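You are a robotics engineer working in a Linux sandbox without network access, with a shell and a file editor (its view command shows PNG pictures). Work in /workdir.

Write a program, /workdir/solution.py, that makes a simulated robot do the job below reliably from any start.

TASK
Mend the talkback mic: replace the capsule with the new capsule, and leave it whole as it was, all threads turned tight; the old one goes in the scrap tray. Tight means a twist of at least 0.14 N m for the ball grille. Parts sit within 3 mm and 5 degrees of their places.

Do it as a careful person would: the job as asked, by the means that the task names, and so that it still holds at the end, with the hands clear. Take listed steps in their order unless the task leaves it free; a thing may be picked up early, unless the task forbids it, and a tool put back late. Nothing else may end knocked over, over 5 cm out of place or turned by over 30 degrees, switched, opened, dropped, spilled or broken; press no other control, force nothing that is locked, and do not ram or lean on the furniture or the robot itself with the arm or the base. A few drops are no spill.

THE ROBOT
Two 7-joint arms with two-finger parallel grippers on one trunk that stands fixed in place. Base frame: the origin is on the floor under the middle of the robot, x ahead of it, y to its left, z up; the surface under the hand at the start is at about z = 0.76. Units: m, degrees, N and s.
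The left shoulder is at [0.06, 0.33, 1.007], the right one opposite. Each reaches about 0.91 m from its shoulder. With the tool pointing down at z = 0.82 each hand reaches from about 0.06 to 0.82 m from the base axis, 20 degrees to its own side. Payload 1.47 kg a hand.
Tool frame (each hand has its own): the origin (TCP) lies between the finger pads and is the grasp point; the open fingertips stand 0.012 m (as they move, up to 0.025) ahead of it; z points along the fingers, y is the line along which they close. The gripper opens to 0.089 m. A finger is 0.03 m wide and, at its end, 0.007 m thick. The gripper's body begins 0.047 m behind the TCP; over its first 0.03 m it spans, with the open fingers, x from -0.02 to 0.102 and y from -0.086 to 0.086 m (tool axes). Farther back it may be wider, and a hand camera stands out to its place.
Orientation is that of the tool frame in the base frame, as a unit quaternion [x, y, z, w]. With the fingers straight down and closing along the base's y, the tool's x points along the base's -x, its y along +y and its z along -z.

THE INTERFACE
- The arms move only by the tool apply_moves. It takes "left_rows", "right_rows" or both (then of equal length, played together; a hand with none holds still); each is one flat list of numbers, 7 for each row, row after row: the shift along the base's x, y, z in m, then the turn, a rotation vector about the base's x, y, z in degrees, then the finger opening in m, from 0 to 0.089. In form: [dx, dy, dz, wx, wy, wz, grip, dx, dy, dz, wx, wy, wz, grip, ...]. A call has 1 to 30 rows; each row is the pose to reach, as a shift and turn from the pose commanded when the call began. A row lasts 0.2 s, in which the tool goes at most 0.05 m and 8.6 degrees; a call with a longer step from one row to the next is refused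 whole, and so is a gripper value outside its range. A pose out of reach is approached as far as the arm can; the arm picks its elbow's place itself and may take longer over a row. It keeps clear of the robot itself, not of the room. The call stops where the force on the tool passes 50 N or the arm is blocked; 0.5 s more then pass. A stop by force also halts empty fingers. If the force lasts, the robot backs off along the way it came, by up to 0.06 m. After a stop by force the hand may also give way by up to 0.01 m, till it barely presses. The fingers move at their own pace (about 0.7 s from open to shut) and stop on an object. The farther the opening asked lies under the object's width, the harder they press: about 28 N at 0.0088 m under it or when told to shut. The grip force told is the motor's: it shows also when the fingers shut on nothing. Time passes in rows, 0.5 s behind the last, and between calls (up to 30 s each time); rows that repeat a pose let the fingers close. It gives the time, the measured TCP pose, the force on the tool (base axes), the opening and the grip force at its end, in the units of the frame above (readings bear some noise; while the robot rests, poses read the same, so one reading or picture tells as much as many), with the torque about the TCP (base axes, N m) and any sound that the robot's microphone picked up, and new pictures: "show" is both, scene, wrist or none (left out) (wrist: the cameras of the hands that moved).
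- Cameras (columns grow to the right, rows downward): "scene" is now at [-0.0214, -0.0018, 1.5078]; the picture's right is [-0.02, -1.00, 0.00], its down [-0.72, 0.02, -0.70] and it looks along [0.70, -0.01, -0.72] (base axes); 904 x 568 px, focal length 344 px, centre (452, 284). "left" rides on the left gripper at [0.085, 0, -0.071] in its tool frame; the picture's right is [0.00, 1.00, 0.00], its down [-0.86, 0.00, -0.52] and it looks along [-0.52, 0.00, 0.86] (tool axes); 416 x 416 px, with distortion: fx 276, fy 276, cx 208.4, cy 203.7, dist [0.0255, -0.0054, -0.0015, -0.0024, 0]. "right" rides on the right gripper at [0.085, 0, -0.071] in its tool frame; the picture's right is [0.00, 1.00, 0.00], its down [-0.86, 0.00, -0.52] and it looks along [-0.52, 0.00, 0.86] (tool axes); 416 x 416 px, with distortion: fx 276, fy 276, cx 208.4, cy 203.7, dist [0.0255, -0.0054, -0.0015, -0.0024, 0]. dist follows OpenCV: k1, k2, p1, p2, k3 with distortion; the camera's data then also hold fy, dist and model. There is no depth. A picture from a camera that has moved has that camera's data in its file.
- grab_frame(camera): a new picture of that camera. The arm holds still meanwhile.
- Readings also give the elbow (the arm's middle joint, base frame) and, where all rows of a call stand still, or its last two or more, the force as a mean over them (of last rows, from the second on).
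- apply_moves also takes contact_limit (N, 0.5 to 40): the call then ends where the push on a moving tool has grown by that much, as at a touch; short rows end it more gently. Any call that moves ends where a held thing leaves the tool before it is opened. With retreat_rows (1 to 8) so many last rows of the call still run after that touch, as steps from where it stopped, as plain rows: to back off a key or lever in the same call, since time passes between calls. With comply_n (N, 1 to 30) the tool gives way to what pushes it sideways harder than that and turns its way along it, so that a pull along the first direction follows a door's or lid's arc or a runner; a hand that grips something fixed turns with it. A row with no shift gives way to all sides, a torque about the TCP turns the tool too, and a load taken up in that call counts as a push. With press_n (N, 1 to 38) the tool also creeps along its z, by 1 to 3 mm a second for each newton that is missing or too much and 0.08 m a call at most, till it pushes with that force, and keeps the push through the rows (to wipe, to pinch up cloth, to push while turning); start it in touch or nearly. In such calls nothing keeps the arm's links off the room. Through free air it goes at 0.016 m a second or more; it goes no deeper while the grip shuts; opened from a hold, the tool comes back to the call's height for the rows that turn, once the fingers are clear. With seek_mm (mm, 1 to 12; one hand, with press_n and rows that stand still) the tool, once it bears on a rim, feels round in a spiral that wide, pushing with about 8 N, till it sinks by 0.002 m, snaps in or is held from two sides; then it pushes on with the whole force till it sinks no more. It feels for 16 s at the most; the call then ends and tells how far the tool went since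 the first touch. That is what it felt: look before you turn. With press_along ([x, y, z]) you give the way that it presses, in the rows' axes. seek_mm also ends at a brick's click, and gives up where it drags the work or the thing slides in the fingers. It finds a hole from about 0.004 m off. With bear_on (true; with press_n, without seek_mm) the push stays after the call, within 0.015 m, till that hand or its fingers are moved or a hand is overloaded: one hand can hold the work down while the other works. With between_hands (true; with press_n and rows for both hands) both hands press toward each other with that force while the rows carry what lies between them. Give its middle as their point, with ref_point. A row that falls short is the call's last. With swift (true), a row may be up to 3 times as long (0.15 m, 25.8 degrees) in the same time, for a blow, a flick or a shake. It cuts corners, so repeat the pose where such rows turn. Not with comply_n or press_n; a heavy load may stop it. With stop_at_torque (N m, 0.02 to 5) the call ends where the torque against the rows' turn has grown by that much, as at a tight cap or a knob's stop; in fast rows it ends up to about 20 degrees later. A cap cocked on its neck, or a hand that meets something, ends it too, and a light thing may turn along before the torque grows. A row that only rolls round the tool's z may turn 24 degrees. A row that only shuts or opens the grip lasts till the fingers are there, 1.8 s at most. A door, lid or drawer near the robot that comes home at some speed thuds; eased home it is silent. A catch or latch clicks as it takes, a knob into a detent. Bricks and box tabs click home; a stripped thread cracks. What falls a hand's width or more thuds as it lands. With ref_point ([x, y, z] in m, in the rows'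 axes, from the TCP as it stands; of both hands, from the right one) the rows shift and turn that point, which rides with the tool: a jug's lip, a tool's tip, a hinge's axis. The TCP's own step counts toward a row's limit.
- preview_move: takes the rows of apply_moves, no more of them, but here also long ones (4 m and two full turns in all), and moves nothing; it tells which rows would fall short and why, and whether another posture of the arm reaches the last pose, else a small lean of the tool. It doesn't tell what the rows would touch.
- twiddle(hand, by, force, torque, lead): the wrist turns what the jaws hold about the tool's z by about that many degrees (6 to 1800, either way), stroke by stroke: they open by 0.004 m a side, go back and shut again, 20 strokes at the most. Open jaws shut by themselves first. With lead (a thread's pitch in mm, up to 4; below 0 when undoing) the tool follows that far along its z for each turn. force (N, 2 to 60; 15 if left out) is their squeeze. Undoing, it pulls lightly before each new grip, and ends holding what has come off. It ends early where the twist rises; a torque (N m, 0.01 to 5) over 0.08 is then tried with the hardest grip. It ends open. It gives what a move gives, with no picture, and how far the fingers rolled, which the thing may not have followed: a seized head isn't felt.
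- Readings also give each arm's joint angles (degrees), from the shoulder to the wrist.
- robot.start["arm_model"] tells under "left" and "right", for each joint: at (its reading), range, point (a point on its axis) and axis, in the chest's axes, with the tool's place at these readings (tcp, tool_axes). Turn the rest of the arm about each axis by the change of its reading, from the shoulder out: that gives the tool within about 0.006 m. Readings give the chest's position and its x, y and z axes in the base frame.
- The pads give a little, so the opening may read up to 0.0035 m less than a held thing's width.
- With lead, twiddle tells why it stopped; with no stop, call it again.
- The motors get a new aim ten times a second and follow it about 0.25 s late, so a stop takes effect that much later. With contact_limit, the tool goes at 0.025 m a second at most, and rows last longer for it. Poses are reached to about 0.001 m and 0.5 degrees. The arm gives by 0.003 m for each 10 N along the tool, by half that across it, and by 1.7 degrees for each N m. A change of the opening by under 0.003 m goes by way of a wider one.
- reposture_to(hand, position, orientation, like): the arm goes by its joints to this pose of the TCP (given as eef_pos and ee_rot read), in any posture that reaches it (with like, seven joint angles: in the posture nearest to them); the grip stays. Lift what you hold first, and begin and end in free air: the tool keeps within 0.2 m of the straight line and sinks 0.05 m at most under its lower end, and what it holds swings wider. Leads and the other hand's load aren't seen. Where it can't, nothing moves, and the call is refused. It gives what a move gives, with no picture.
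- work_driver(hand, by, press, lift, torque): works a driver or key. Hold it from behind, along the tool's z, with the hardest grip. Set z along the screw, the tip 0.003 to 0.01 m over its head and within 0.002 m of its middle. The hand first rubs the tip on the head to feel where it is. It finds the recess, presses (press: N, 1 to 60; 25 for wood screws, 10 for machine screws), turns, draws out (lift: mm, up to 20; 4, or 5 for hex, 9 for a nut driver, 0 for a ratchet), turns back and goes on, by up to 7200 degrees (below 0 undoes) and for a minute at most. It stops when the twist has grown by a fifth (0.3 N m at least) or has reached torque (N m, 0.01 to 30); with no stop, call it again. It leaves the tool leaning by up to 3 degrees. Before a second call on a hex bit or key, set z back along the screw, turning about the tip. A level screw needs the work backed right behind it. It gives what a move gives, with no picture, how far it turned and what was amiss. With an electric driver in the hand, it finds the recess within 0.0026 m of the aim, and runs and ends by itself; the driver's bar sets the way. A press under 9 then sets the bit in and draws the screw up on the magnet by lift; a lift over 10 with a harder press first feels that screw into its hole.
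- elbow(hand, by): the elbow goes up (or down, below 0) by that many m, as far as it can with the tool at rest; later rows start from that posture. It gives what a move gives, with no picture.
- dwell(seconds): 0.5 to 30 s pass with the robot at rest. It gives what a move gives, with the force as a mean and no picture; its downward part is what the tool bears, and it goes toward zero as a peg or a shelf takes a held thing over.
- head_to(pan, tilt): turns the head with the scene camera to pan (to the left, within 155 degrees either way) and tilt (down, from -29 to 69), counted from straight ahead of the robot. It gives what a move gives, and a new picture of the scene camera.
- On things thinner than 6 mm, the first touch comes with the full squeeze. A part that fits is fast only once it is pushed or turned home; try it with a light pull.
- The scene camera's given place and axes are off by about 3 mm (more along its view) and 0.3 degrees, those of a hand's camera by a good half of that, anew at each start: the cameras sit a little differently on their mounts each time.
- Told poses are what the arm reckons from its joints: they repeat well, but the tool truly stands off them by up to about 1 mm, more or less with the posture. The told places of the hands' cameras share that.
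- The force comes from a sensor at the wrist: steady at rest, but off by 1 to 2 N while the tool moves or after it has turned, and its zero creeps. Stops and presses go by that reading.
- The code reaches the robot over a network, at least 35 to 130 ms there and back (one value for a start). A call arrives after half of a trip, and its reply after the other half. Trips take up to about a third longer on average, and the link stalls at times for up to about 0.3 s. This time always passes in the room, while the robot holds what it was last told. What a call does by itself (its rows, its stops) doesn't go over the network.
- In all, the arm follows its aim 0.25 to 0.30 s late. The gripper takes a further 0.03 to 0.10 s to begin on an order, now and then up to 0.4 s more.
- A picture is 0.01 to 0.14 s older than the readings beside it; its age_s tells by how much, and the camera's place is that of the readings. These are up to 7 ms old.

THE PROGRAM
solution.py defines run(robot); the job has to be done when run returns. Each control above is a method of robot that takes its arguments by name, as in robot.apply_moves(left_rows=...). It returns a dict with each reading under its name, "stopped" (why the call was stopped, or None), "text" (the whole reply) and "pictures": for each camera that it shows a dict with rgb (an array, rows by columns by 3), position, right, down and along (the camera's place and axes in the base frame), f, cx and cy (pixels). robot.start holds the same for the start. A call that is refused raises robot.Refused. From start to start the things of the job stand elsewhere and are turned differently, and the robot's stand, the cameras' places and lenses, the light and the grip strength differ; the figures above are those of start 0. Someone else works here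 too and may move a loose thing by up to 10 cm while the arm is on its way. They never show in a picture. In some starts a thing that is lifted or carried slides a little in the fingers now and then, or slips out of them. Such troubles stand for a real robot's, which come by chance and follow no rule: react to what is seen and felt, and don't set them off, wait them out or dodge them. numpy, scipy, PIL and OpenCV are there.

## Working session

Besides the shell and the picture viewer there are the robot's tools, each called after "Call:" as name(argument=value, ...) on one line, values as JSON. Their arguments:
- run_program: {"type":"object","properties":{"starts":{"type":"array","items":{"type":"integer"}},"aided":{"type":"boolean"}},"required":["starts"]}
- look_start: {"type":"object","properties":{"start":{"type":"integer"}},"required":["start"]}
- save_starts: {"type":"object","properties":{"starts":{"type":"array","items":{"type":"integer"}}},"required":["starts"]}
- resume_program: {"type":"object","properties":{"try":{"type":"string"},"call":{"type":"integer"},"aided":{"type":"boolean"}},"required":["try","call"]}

Start 0 reads:
t: 0.0
left_eef_pos: [0.4415, 0.1375, 1.0494]
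left_ee_rot: [0.001, 1.0, 0.0, 0.0]
left_wrist_force: [0.0, 0.0, 0.0]
left_torque: [0.0, 0.0, 0.0]
left_width: 0.0888
left_gripper_force: 0.0
left_joint angles: [72.9, -13.8, -41.1, 114.0, -9.3, 76.7, -145.4]
left_elbow: [0.0839, 0.37, 1.301]
right_eef_pos: [0.3541, -0.1677, 1.0983]
right_ee_rot: [0.0, 1.0, 0.0, 0.0]
right_wrist_force: [0.0, 0.0, 0.0]
right_torque: [0.0, 0.0, 0.0]
right_width: 0.0888
right_gripper_force: 0.1
right_joint angles: [63.5, -31.0, -24.9, 120.8, -12.6, 87.8, -137.8]
right_elbow: [0.031, -0.438, 1.283]
chest position: [0.0001, -0.0001, 1.007]
chest axes: [[1.0, 0.0, 0.0], [0.0, 1.0, 0.0], [0.0, 0.0, 1.0]]
head pan, tilt: [-1.2, 45.9]
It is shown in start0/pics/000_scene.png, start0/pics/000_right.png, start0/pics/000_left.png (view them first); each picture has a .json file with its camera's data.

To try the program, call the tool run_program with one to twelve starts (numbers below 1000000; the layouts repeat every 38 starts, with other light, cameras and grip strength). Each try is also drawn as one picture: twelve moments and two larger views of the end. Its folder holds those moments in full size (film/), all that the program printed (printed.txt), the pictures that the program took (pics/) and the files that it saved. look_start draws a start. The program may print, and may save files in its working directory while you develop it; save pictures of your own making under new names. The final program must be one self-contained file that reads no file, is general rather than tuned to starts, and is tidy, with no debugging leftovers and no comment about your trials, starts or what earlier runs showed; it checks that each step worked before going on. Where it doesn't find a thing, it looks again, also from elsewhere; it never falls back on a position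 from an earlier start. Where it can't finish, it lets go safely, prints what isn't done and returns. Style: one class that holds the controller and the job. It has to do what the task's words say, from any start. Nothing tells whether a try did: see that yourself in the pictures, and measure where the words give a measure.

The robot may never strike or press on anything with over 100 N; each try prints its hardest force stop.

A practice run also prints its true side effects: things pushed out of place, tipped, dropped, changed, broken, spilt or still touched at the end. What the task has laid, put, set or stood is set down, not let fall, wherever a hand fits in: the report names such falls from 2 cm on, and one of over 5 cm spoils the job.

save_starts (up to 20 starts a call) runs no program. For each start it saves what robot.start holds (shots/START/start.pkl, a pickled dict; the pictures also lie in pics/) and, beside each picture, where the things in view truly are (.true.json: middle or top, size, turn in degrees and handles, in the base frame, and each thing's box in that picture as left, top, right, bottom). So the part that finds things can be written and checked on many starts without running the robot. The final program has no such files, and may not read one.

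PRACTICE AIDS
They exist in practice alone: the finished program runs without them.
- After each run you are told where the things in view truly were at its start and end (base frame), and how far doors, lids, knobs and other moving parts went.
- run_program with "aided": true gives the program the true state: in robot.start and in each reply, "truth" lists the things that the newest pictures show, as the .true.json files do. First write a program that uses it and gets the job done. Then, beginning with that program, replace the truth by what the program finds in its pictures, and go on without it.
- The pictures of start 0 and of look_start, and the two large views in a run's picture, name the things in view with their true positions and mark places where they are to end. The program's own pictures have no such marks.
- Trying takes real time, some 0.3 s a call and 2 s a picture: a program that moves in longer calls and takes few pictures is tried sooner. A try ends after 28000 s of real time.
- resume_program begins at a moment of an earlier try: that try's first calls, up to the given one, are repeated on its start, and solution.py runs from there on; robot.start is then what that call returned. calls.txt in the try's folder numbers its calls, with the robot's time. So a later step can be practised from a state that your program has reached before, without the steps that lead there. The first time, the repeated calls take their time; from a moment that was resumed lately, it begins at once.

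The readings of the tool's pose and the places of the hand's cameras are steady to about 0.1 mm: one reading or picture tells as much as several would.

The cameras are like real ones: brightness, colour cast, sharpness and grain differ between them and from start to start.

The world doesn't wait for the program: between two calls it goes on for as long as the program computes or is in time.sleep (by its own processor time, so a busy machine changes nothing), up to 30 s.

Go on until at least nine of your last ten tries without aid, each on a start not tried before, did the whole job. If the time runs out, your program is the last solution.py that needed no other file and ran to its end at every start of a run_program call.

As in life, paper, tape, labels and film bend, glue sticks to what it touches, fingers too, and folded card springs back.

```bash
cd /workdir; ls -laR . | head -50; cat start0/pics/*.json; nproc; free -g; python3 -V; pip list 2>/dev/null
```

```text
.:
total 16
drwxr-xr-x  4 agent agent 4096 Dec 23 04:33 .
drwxr-xr-x 22 root  root  4096 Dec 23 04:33 ..
drwxr-xr-x  2 agent agent 4096 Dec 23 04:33 pics
drwxr-xr-x  3 agent agent 4096 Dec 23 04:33 start0

./pics:
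total 8
drwxr-xr-x 2 agent agent 4096 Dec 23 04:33 .
drwxr-xr-x 4 agent agent 4096 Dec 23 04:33 ..

./start0:
total 12
drwxr-xr-x 3 agent agent 4096 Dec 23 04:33 .
drwxr-xr-x 4 agent agent 4096 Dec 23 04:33 ..
drwxr-xr-x 2 agent agent 4096 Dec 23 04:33 pics

./start0/pics:
total 1120
drwxr-xr-x 2 agent agent   4096 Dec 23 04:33 .
drwxr-xr-x 3 agent agent   4096 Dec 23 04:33 ..
-rw-r--r-- 1 agent agent    276 Jan  1  1970 000_left.json
-rw-r--r-- 1 agent agent 239666 Jan  1  1970 000_left.png
-rw-r--r-- 1 agent agent    278 Jan  1  1970 000_right.json
-rw-r--r-- 1 agent agent 227814 Jan  1  1970 000_right.png
-rw-r--r-- 1 agent agent    201 Jan  1  1970 000_scene.json
-rw-r--r-- 1 agent agent 654123 Jan  1  1970 000_scene.png
{"position": [0.3561, 0.1377, 1.1198], "right": [0.0019, 1.0, -0.0011], "down": [0.8559, -0.001, 0.5172], "along": [0.5171, -0.0019, -0.8559], "f": 276.0, "cx": 208.4, "cy": 203.7, "fy": 276.0, "dist": [0.0255, -0.0054, -0.0015, -0.0024, 0], "model": "radial", "age_s": 0.036}{"position": [0.2696, -0.1679, 1.1692], "right": [-0.0005, 1.0, -0.0012], "down": [0.8553, 0.0011, 0.5181], "along": [0.5181, -0.0008, -0.8553], "f": 276.0, "cx": 208.4, "cy": 203.7, "fy": 276.0, "dist": [0.0255, -0.0054, -0.0015, -0.0024, 0], "model": "radial", "age_s": 0.042}{"position": [-0.0214, -0.0018, 1.5078], "right": [-0.0212, -0.9998, 0.0], "down": [-0.7176, 0.0152, -0.6963], "along": [0.6962, -0.0148, -0.7177], "f": 343.6, "cx": 452.0, "cy": 284.0, "age_s": 0.027}2
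               total        used        free      shared  buff/cache   available
Mem:               3           0           3           0           0           3
Swap:              0           0           0
Python 3.13.15
```

View /workdir/start0/pics/000_scene.png

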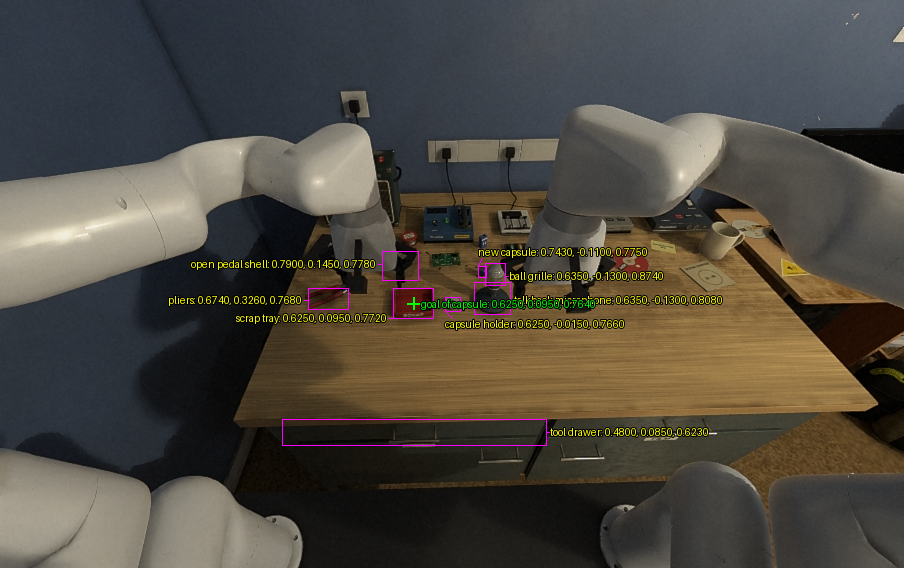

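View /workdir/start0/pics/000_right.png

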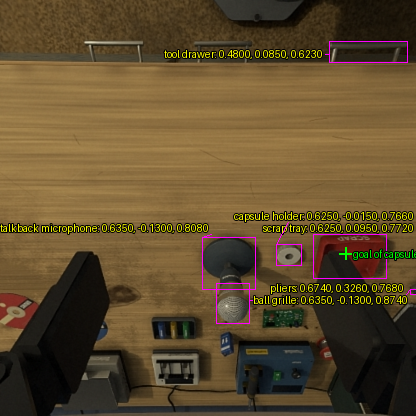

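View /workdir/start0/pics/000_left.png

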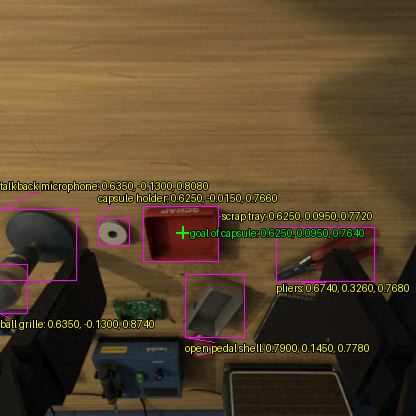

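Call:
save_starts(starts=[0,1,2,3,4,5,6,7,8,9,10,11,12,13,14,15,16,17,18,19])

```text
shots/0: start.pkl, pics/000_scene.true.json, pics/000_right.true.json, pics/000_left.true.json
shots/1: start.pkl, pics/000_scene.true.json, pics/000_right.true.json, pics/000_left.true.json
shots/2: start.pkl, pics/000_scene.true.json, pics/000_right.true.json, pics/000_left.true.json
shots/3: start.pkl, pics/000_scene.true.json, pics/000_right.true.json, pics/000_left.true.json
shots/4: start.pkl, pics/000_scene.true.json, pics/000_right.true.json, pics/000_left.true.json
shots/5: start.pkl, pics/000_scene.true.json, pics/000_right.true.json, pics/000_left.true.json
shots/6: start.pkl, pics/000_scene.true.json, pics/000_right.true.json, pics/000_left.true.json
shots/7: start.pkl, pics/000_scene.true.json, pics/000_right.true.json, pics/000_left.true.json
shots/8: start.pkl, pics/000_scene.true.json, pics/000_right.true.json, pics/000_left.true.json
shots/9: start.pkl, pics/000_scene.true.json, pics/000_right.true.json, pics/000_left.true.json
shots/10: start.pkl, pics/000_scene.true.json, pics/000_right.true.json, pics/000_left.true.json
shots/11: start.pkl, pics/000_scene.true.json, pics/000_right.true.json, pics/000_left.true.json
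shots/12: start.pkl, pics/000_scene.true.json, pics/000_right.true.json, pics/000_left.true.json
shots/13: start.pkl, pics/000_scene.true.json, pics/000_right.true.json, pics/000_left.true.json
shots/14: start.pkl, pics/000_scene.true.json, pics/000_right.true.json, pics/000_left.true.json
shots/15: start.pkl, pics/000_scene.true.json, pics/000_right.true.json, pics/000_left.true.json
shots/16: start.pkl, pics/000_scene.true.json, pics/000_right.true.json, pics/000_left.true.json
shots/17: start.pkl, pics/000_scene.true.json, pics/000_right.true.json, pics/000_left.true.json
shots/18: start.pkl, pics/000_scene.true.json, pics/000_right.true.json, pics/000_left.true.json
shots/19: start.pkl, pics/000_scene.true.json, pics/000_right.true.json, pics/000_left.true.json
```

Call:
look_start(start=1)

```text
t: 0.0
left_eef_pos: [0.3621, 0.1483, 1.1475]
left_ee_rot: [0.0, 1.0, 0.0, 0.0]
left_wrist_force: [0.0, 0.0, 0.0]
left_torque: [0.0, 0.0, 0.0]
left_width: 0.0887
left_gripper_force: 0.1
left_joint angles: [64.1, -24.8, -23.9, 108.7, -9.9, 94.2, -138.6]
left_elbow: [0.0439, 0.411, 1.2931]
right_eef_pos: [0.3555, -0.1638, 1.143]
right_ee_rot: [0.0, 1.0, 0.0, 0.0]
right_wrist_force: [0.0, 0.0, 0.0]
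right_torque: [0.0, 0.0, 0.0]
right_width: 0.0887
right_gripper_force: 0.1
right_joint angles: [64.6, -28.2, -24.6, 111.5, -11.4, 94.4, -138.2]
right_elbow: [0.0379, -0.4261, 1.2877]
chest position: [-0.0, -0.0, 1.0069]
chest axes: [[1.0, 0.0, 0.0], [0.0, 1.0, 0.0], [0.0, 0.0, 1.0]]
head pan, tilt: [8.0, 48.5]
pictures: runs/002_start1/pics/000_scene.png, runs/002_start1/pics/000_right.png, runs/002_start1/pics/000_left.png
```

Call:
save_starts(starts=[20,21,22,23,24,25,26,27,28,29,30,31,32,33,34,35,36,37])

```text
shots/20: start.pkl, pics/000_scene.true.json, pics/000_right.true.json, pics/000_left.true.json
shots/21: start.pkl, pics/000_scene.true.json, pics/000_right.true.json, pics/000_left.true.json
shots/22: start.pkl, pics/000_scene.true.json, pics/000_right.true.json, pics/000_left.true.json
shots/23: start.pkl, pics/000_scene.true.json, pics/000_right.true.json, pics/000_left.true.json
shots/24: start.pkl, pics/000_scene.true.json, pics/000_right.true.json, pics/000_left.true.json
shots/25: start.pkl, pics/000_scene.true.json, pics/000_right.true.json, pics/000_left.true.json
shots/26: start.pkl, pics/000_scene.true.json, pics/000_right.true.json, pics/000_left.true.json
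shots/27: start.pkl, pics/000_scene.true.json, pics/000_right.true.json, pics/000_left.true.json
shots/28: start.pkl, pics/000_scene.true.json, pics/000_right.true.json, pics/000_left.true.json
shots/29: start.pkl, pics/000_scene.true.json, pics/000_right.true.json, pics/000_left.true.json
shots/30: start.pkl, pics/000_scene.true.json, pics/000_right.true.json, pics/000_left.true.json
shots/31: start.pkl, pics/000_scene.true.json, pics/000_right.true.json, pics/000_left.true.json
shots/32: start.pkl, pics/000_scene.true.json, pics/000_right.true.json, pics/000_left.true.json
shots/33: start.pkl, pics/000_scene.true.json, pics/000_right.true.json, pics/000_left.true.json
shots/34: start.pkl, pics/000_scene.true.json, pics/000_right.true.json, pics/000_left.true.json
shots/35: start.pkl, pics/000_scene.true.json, pics/000_right.true.json, pics/000_left.true.json
shots/36: start.pkl, pics/000_scene.true.json, pics/000_right.true.json, pics/000_left.true.json
shots/37: start.pkl, pics/000_scene.true.json, pics/000_right.true.json, pics/000_left.true.json
```

```bash
cd /workdir; ls -R shots/0; for c in scene right left; do cat shots/0/pics/000_$c.true.json; echo; done; python3 -c "
import pickle
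d=pickle.load(open('shots/0/start.pkl','rb'))
for k,v in d.items():
    if k=='pictures':
        for c,p in v.items(): print(c,{a:(b if a!='rgb' else b.shape) for a,b in p.items()})
    else: print(k,repr(v))
"
```

```text
shots/0:
pics
start.pkl

shots/0/pics:
000_left.json
000_left.png
000_left.true.json
000_right.json
000_right.png
000_right.true.json
000_scene.json
000_scene.png
000_scene.true.json
{"time_s": 0.0, "things": [{"name": "new capsule", "centre": [0.743, -0.11, 0.775], "size": [0.026, 0.026, 0.031], "yaw": -22.0, "tilt": 0, "foot_top_z": [0.76, 0.791], "box": [478, 266, 486, 277]}, {"name": "ball grille", "centre": [0.635, -0.13, 0.874], "size": [0.053, 0.053, 0.052], "yaw": -90.0, "tilt": 0, "foot_top_z": [0.848, 0.9], "box": [485, 263, 505, 285]}, {"name": "scrap tray", "top": [0.625, 0.095, 0.764], "size": [0.104, 0.084], "yaw": -88.0}, {"name": "scrap tray", "centre": [0.625, 0.095, 0.772], "size": [0.11, 0.09, 0.024], "yaw": -88.0, "tilt": 0, "foot_top_z": [0.76, 0.784], "box": [393, 288, 433, 318]}, {"name": "capsule holder", "centre": [0.625, -0.015, 0.766], "size": [0.044, 0.042, 0.012], "yaw": -90.0, "tilt": 0, "foot_top_z": [0.76, 0.772], "box": [445, 297, 460, 311]}, {"name": "pliers", "centre": [0.674, 0.326, 0.768], "size": [0.173, 0.04, 0.016], "yaw": -62.0, "tilt": 1, "foot_top_z": [0.758, 0.777], "handles": [[0.661, 0.365, 0.767]], "box": [308, 288, 348, 309]}, {"name": "talkback microphone", "centre": [0.635, -0.13, 0.808], "size": [0.102, 0.102, 0.096], "yaw": -90.0, "tilt": 0, "foot_top_z": [0.76, 0.856], "box": [474, 282, 510, 314]}, {"name": "tool drawer", "centre": [0.48, 0.085, 0.623], "handles": [[0.282, 0.085, 0.66]], "moves": "slides", "axis": [-1.0, 0.0, 0.0], "now": 0.0, "shut_open": [0.0, 0.32], "box": [282, 419, 546, 445]},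 {"name": "open pedal shell", "centre": [0.79, 0.145, 0.778], "size": [0.066, 0.12, 0.036], "yaw": -114.0, "tilt": 0, "foot_top_z": [0.76, 0.796], "box": [382, 251, 418, 280]}]}
{"time_s": 0.0, "things": [{"name": "new capsule", "centre": [0.743, -0.11, 0.775], "size": [0.026, 0.026, 0.031], "yaw": -22.0, "tilt": 0, "foot_top_z": [0.76, 0.791]}, {"name": "ball grille", "centre": [0.635, -0.13, 0.874], "size": [0.053, 0.053, 0.052], "yaw": -90.0, "tilt": 0, "foot_top_z": [0.848, 0.9], "box": [216, 283, 249, 323]}, {"name": "scrap tray", "top": [0.625, 0.095, 0.764], "size": [0.104, 0.084], "yaw": -88.0}, {"name": "scrap tray", "centre": [0.625, 0.095, 0.772], "size": [0.11, 0.09, 0.024], "yaw": -88.0, "tilt": 0, "foot_top_z": [0.76, 0.784], "box": [313, 234, 386, 278]}, {"name": "capsule holder", "centre": [0.625, -0.015, 0.766], "size": [0.044, 0.042, 0.012], "yaw": -90.0, "tilt": 0, "foot_top_z": [0.76, 0.772], "box": [276, 244, 301, 265]}, {"name": "pliers", "centre": [0.674, 0.326, 0.768], "size": [0.173, 0.04, 0.016], "yaw": -62.0, "tilt": 1, "foot_top_z": [0.758, 0.777], "handles": [[0.661, 0.365, 0.767]], "box": [410, 289, 423, 294]}, {"name": "talkback microphone", "centre": [0.635, -0.13, 0.808], "size": [0.102, 0.102, 0.096], "yaw": -90.0, "tilt": 0, "foot_top_z": [0.76, 0.856], "box": [202, 237, 255, 289]}, {"name": "tool drawer", "centre": [0.48, 0.085, 0.623], "handles": [[0.282, 0.085, 0.66]], "moves": "slides", "axis": [-1.0, 0.0, 0.0], "now": 0.0, "shut_open": [0.0, 0.32], "box": [329, 41, 407, 62]}, {"name": "open pedal shell", "centre": [0.79, 0.145, 0.778], "size": [0.066, 0.12, 0.036], "yaw": -114.0, "tilt": 0, "foot_top_z": [0.76, 0.796]}]}
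{"time_s": 0.0, "things": [{"name": "new capsule", "centre": [0.743, -0.11, 0.775], "size": [0.026, 0.026, 0.031], "yaw": -22.0, "tilt": 0, "foot_top_z": [0.76, 0.791]}, {"name": "ball grille", "centre": [0.635, -0.13, 0.874], "size": [0.053, 0.053, 0.052], "yaw": -90.0, "tilt": 0, "foot_top_z": [0.848, 0.9], "box": [-9, 264, 27, 313]}, {"name": "scrap tray", "top": [0.625, 0.095, 0.764], "size": [0.104, 0.084], "yaw": -88.0}, {"name": "scrap tray", "centre": [0.625, 0.095, 0.772], "size": [0.11, 0.09, 0.024], "yaw": -88.0, "tilt": 0, "foot_top_z": [0.76, 0.784], "box": [143, 206, 218, 261]}, {"name": "capsule holder", "centre": [0.625, -0.015, 0.766], "size": [0.044, 0.042, 0.012], "yaw": -90.0, "tilt": 0, "foot_top_z": [0.76, 0.772], "box": [98, 218, 129, 245]}, {"name": "pliers", "centre": [0.674, 0.326, 0.768], "size": [0.173, 0.04, 0.016], "yaw": -62.0, "tilt": 1, "foot_top_z": [0.758, 0.777], "handles": [[0.661, 0.365, 0.767]], "box": [276, 227, 374, 281]}, {"name": "talkback microphone", "centre": [0.635, -0.13, 0.808], "size": [0.102, 0.102, 0.096], "yaw": -90.0, "tilt": 0, "foot_top_z": [0.76, 0.856], "box": [-2, 209, 76, 280]}, {"name": "tool drawer", "centre": [0.48, 0.085, 0.623], "handles": [[0.282, 0.085, 0.66]], "moves": "slides", "axis": [-1.0, 0.0, 0.0], "now": 0.0, "shut_open": [0.0, 0.32]}, {"name": "open pedal shell", "centre": [0.79, 0.145, 0.778], "size": [0.066, 0.12, 0.036], "yaw": -114.0, "tilt": 0, "foot_top_z": [0.76, 0.796], "box": [185, 274, 244, 337]}]}
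stopped None
text 't: 0.0\nleft_eef_pos: [0.4415, 0.1375, 1.0494]\nleft_ee_rot: [0.001, 1.0, 0.0, 0.0]\nleft_wrist_force: [0.0, 0.0, 0.0]\nleft_torque: [0.0, 0.0, 0.0]\nleft_width: 0.0888\nleft_gripper_force: 0.0\nleft_joint angles: [72.9, -13.8, -41.1, 114.0, -9.3, 76.7, -145.4]\nleft_elbow: [0.0839, 0.37, 1.301]\nright_eef_pos: [0.3541, -0.1677, 1.0983]\nright_ee_rot: [0.0, 1.0, 0.0, 0.0]\nright_wrist_force: [0.0, 0.0, 0.0]\nright_torque: [0.0, 0.0, 0.0]\nright_width: 0.0888\nright_gripper_force: 0.1\nright_joint angles: [63.5, -31.0, -24.9, 120.8, -12.6, 87.8, -137.8]\nright_elbow: [0.031, -0.438, 1.283]\nchest position: [0.0001, -0.0001, 1.007]\nchest axes: [[1.0, 0.0, 0.0], [0.0, 1.0, 0.0], [0.0, 0.0, 1.0]]\nhead pan, tilt: [-1.2, 45.9]'
t 0.0
left_eef_pos [0.4415, 0.1375, 1.0494]
left_ee_rot [0.001, 1.0, 0.0, 0.0]
left_wrist_force [0.0, 0.0, 0.0]
left_torque [0.0, 0.0, 0.0]
left_width 0.0888
left_gripper_force 0.0
left_joint angles [72.9, -13.8, -41.1, 114.0, -9.3, 76.7, -145.4]
left_elbow [0.0839, 0.37, 1.301]
right_eef_pos [0.3541, -0.1677, 1.0983]
right_ee_rot [0.0, 1.0, 0.0, 0.0]
right_wrist_force [0.0, 0.0, 0.0]
right_torque [0.0, 0.0, 0.0]
right_width 0.0888
right_gripper_force 0.1
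right_joint angles [63.5, -31.0, -24.9, 120.8, -12.6, 87.8, -137.8]
right_elbow [0.031, -0.438, 1.283]
chest position [0.0001, -0.0001, 1.007]
chest axes [[1.0, 0.0, 0.0], [0.0, 1.0, 0.0], [0.0, 0.0, 1.0]]
head pan, tilt [-1.2, 45.9]
scene {'position': array([-0.0214, -0.0018,  1.5078]), 'right': array([-0.0212, -0.9998,  0.    ]), 'down': array([-0.7176,  0.0152, -0.6963]), 'along': array([ 0.6962, -0.0148, -0.7177]), 'f': 343.6, 'cx': 452.0, 'cy': 284.0, 'age_s': 0.027, 'rgb': (568, 904, 3)}
right {'position': array([ 0.2696, -0.1679,  1.1692]), 'right': array([-5.0e-04,  1.0e+00, -1.2e-03]), 'down': array([0.8553, 0.0011, 0.5181]), 'along': array([ 5.181e-01, -8.000e-04, -8.553e-01]), 'f': 276.0, 'cx': 208.4, 'cy': 203.7, 'fy': 276.0, 'dist': array([ 0.0255, -0.0054, -0.0015, -0.0024,  0.    ]), 'model': 'radial', 'age_s': 0.042, 'rgb': (416, 416, 3)}
left {'position': array([0.3561, 0.1377, 1.1198]), 'right': array([ 0.0019,  1.    , -0.0011]), 'down': array([ 0.8559, -0.001 ,  0.5172]), 'along': array([ 0.5171, -0.0019, -0.8559]), 'f': 276.0, 'cx': 208.4, 'cy': 203.7, 'fy': 276.0, 'dist': array([ 0.0255, -0.0054, -0.0015, -0.0024,  0.    ]), 'model': 'radial', 'age_s': 0.036, 'rgb': (416, 416, 3)}
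arm_model {'left': {'at': [72.9, -13.84, -41.14, 114.03, -9.33, 76.66, -145.38], 'range': [[-175.0, 175.0], [-116.0, 118.0], [-175.0, 175.0], [-3.0, 181.0], [-175.0, 175.0], [-95.0, 178.0], [-175.0, 175.0]], 'point': [[0.06, 0.33, 0.0], [0.06, 0.33, 0.0], [0.0394, 0.397, 0.2845], [0.0837, 0.3704, 0.294], [0.3791, 0.1807, 0.2893], [0.3791, 0.1807, 0.2893], [0.4416, 0.1374, 0.1922]], 'axis': [[0.0, 0.0, -1.0], [0.9558, 0.294, 0.0], [0.0703, -0.2286, -0.971], [0.5319, 0.832, -0.1574], [-0.7993, 0.5547, 0.231], [0.5702, 0.8215, 0.0003], [0.0, -0.0004, 1.0]], 'slides': [False, False, False, False, False, False, False], 'tcp': [0.4416, 0.1375, 0.0424], 'tool_axes': [[-1.0, 0.0025, 0.0], [0.0025, 1.0, 0.0004], [0.0, 0.0004, -1.0]]}, 'right': {'at': [63.45, -30.98, -24.92, 120.81, -12.57, 87.77, -137.79], 'range': [[-175.0, 175.0], [-116.0, 118.0], [-175.0, 175.0], [-3.0, 181.0], [-175.0, 175.0], [-95.0, 178.0], [-175.0, 175.0]], 'point': [[0.06, -0.33, 0.0], [0.06, -0.33, 0.0], [-0.0074, -0.4649, 0.2512], [0.0306, -0.4383, 0.2757], [0.2975, -0.2188, 0.3382], [0.2975, -0.2188, 0.3382], [0.3539, -0.1677, 0.2413]], 'axis': [[0.0, 0.0, 1.0], [-0.8946, 0.4469, 0.0], [-0.23, -0.4605, 0.8574], [-0.6499, 0.7285, 0.2169], [0.74, 0.6715, -0.0382], [-0.672, 0.7405, -0.0005], [0.0008, 0.0, -1.0]], 'slides': [False, False, False, False, False, False, False], 'tcp': [0.354, -0.1677, 0.0915], 'tool_axes': [[-1.0, -0.0002, -0.0008], [-0.0002, 1.0, 0.0], [0.0008, 0.0, -1.0]]}}
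```

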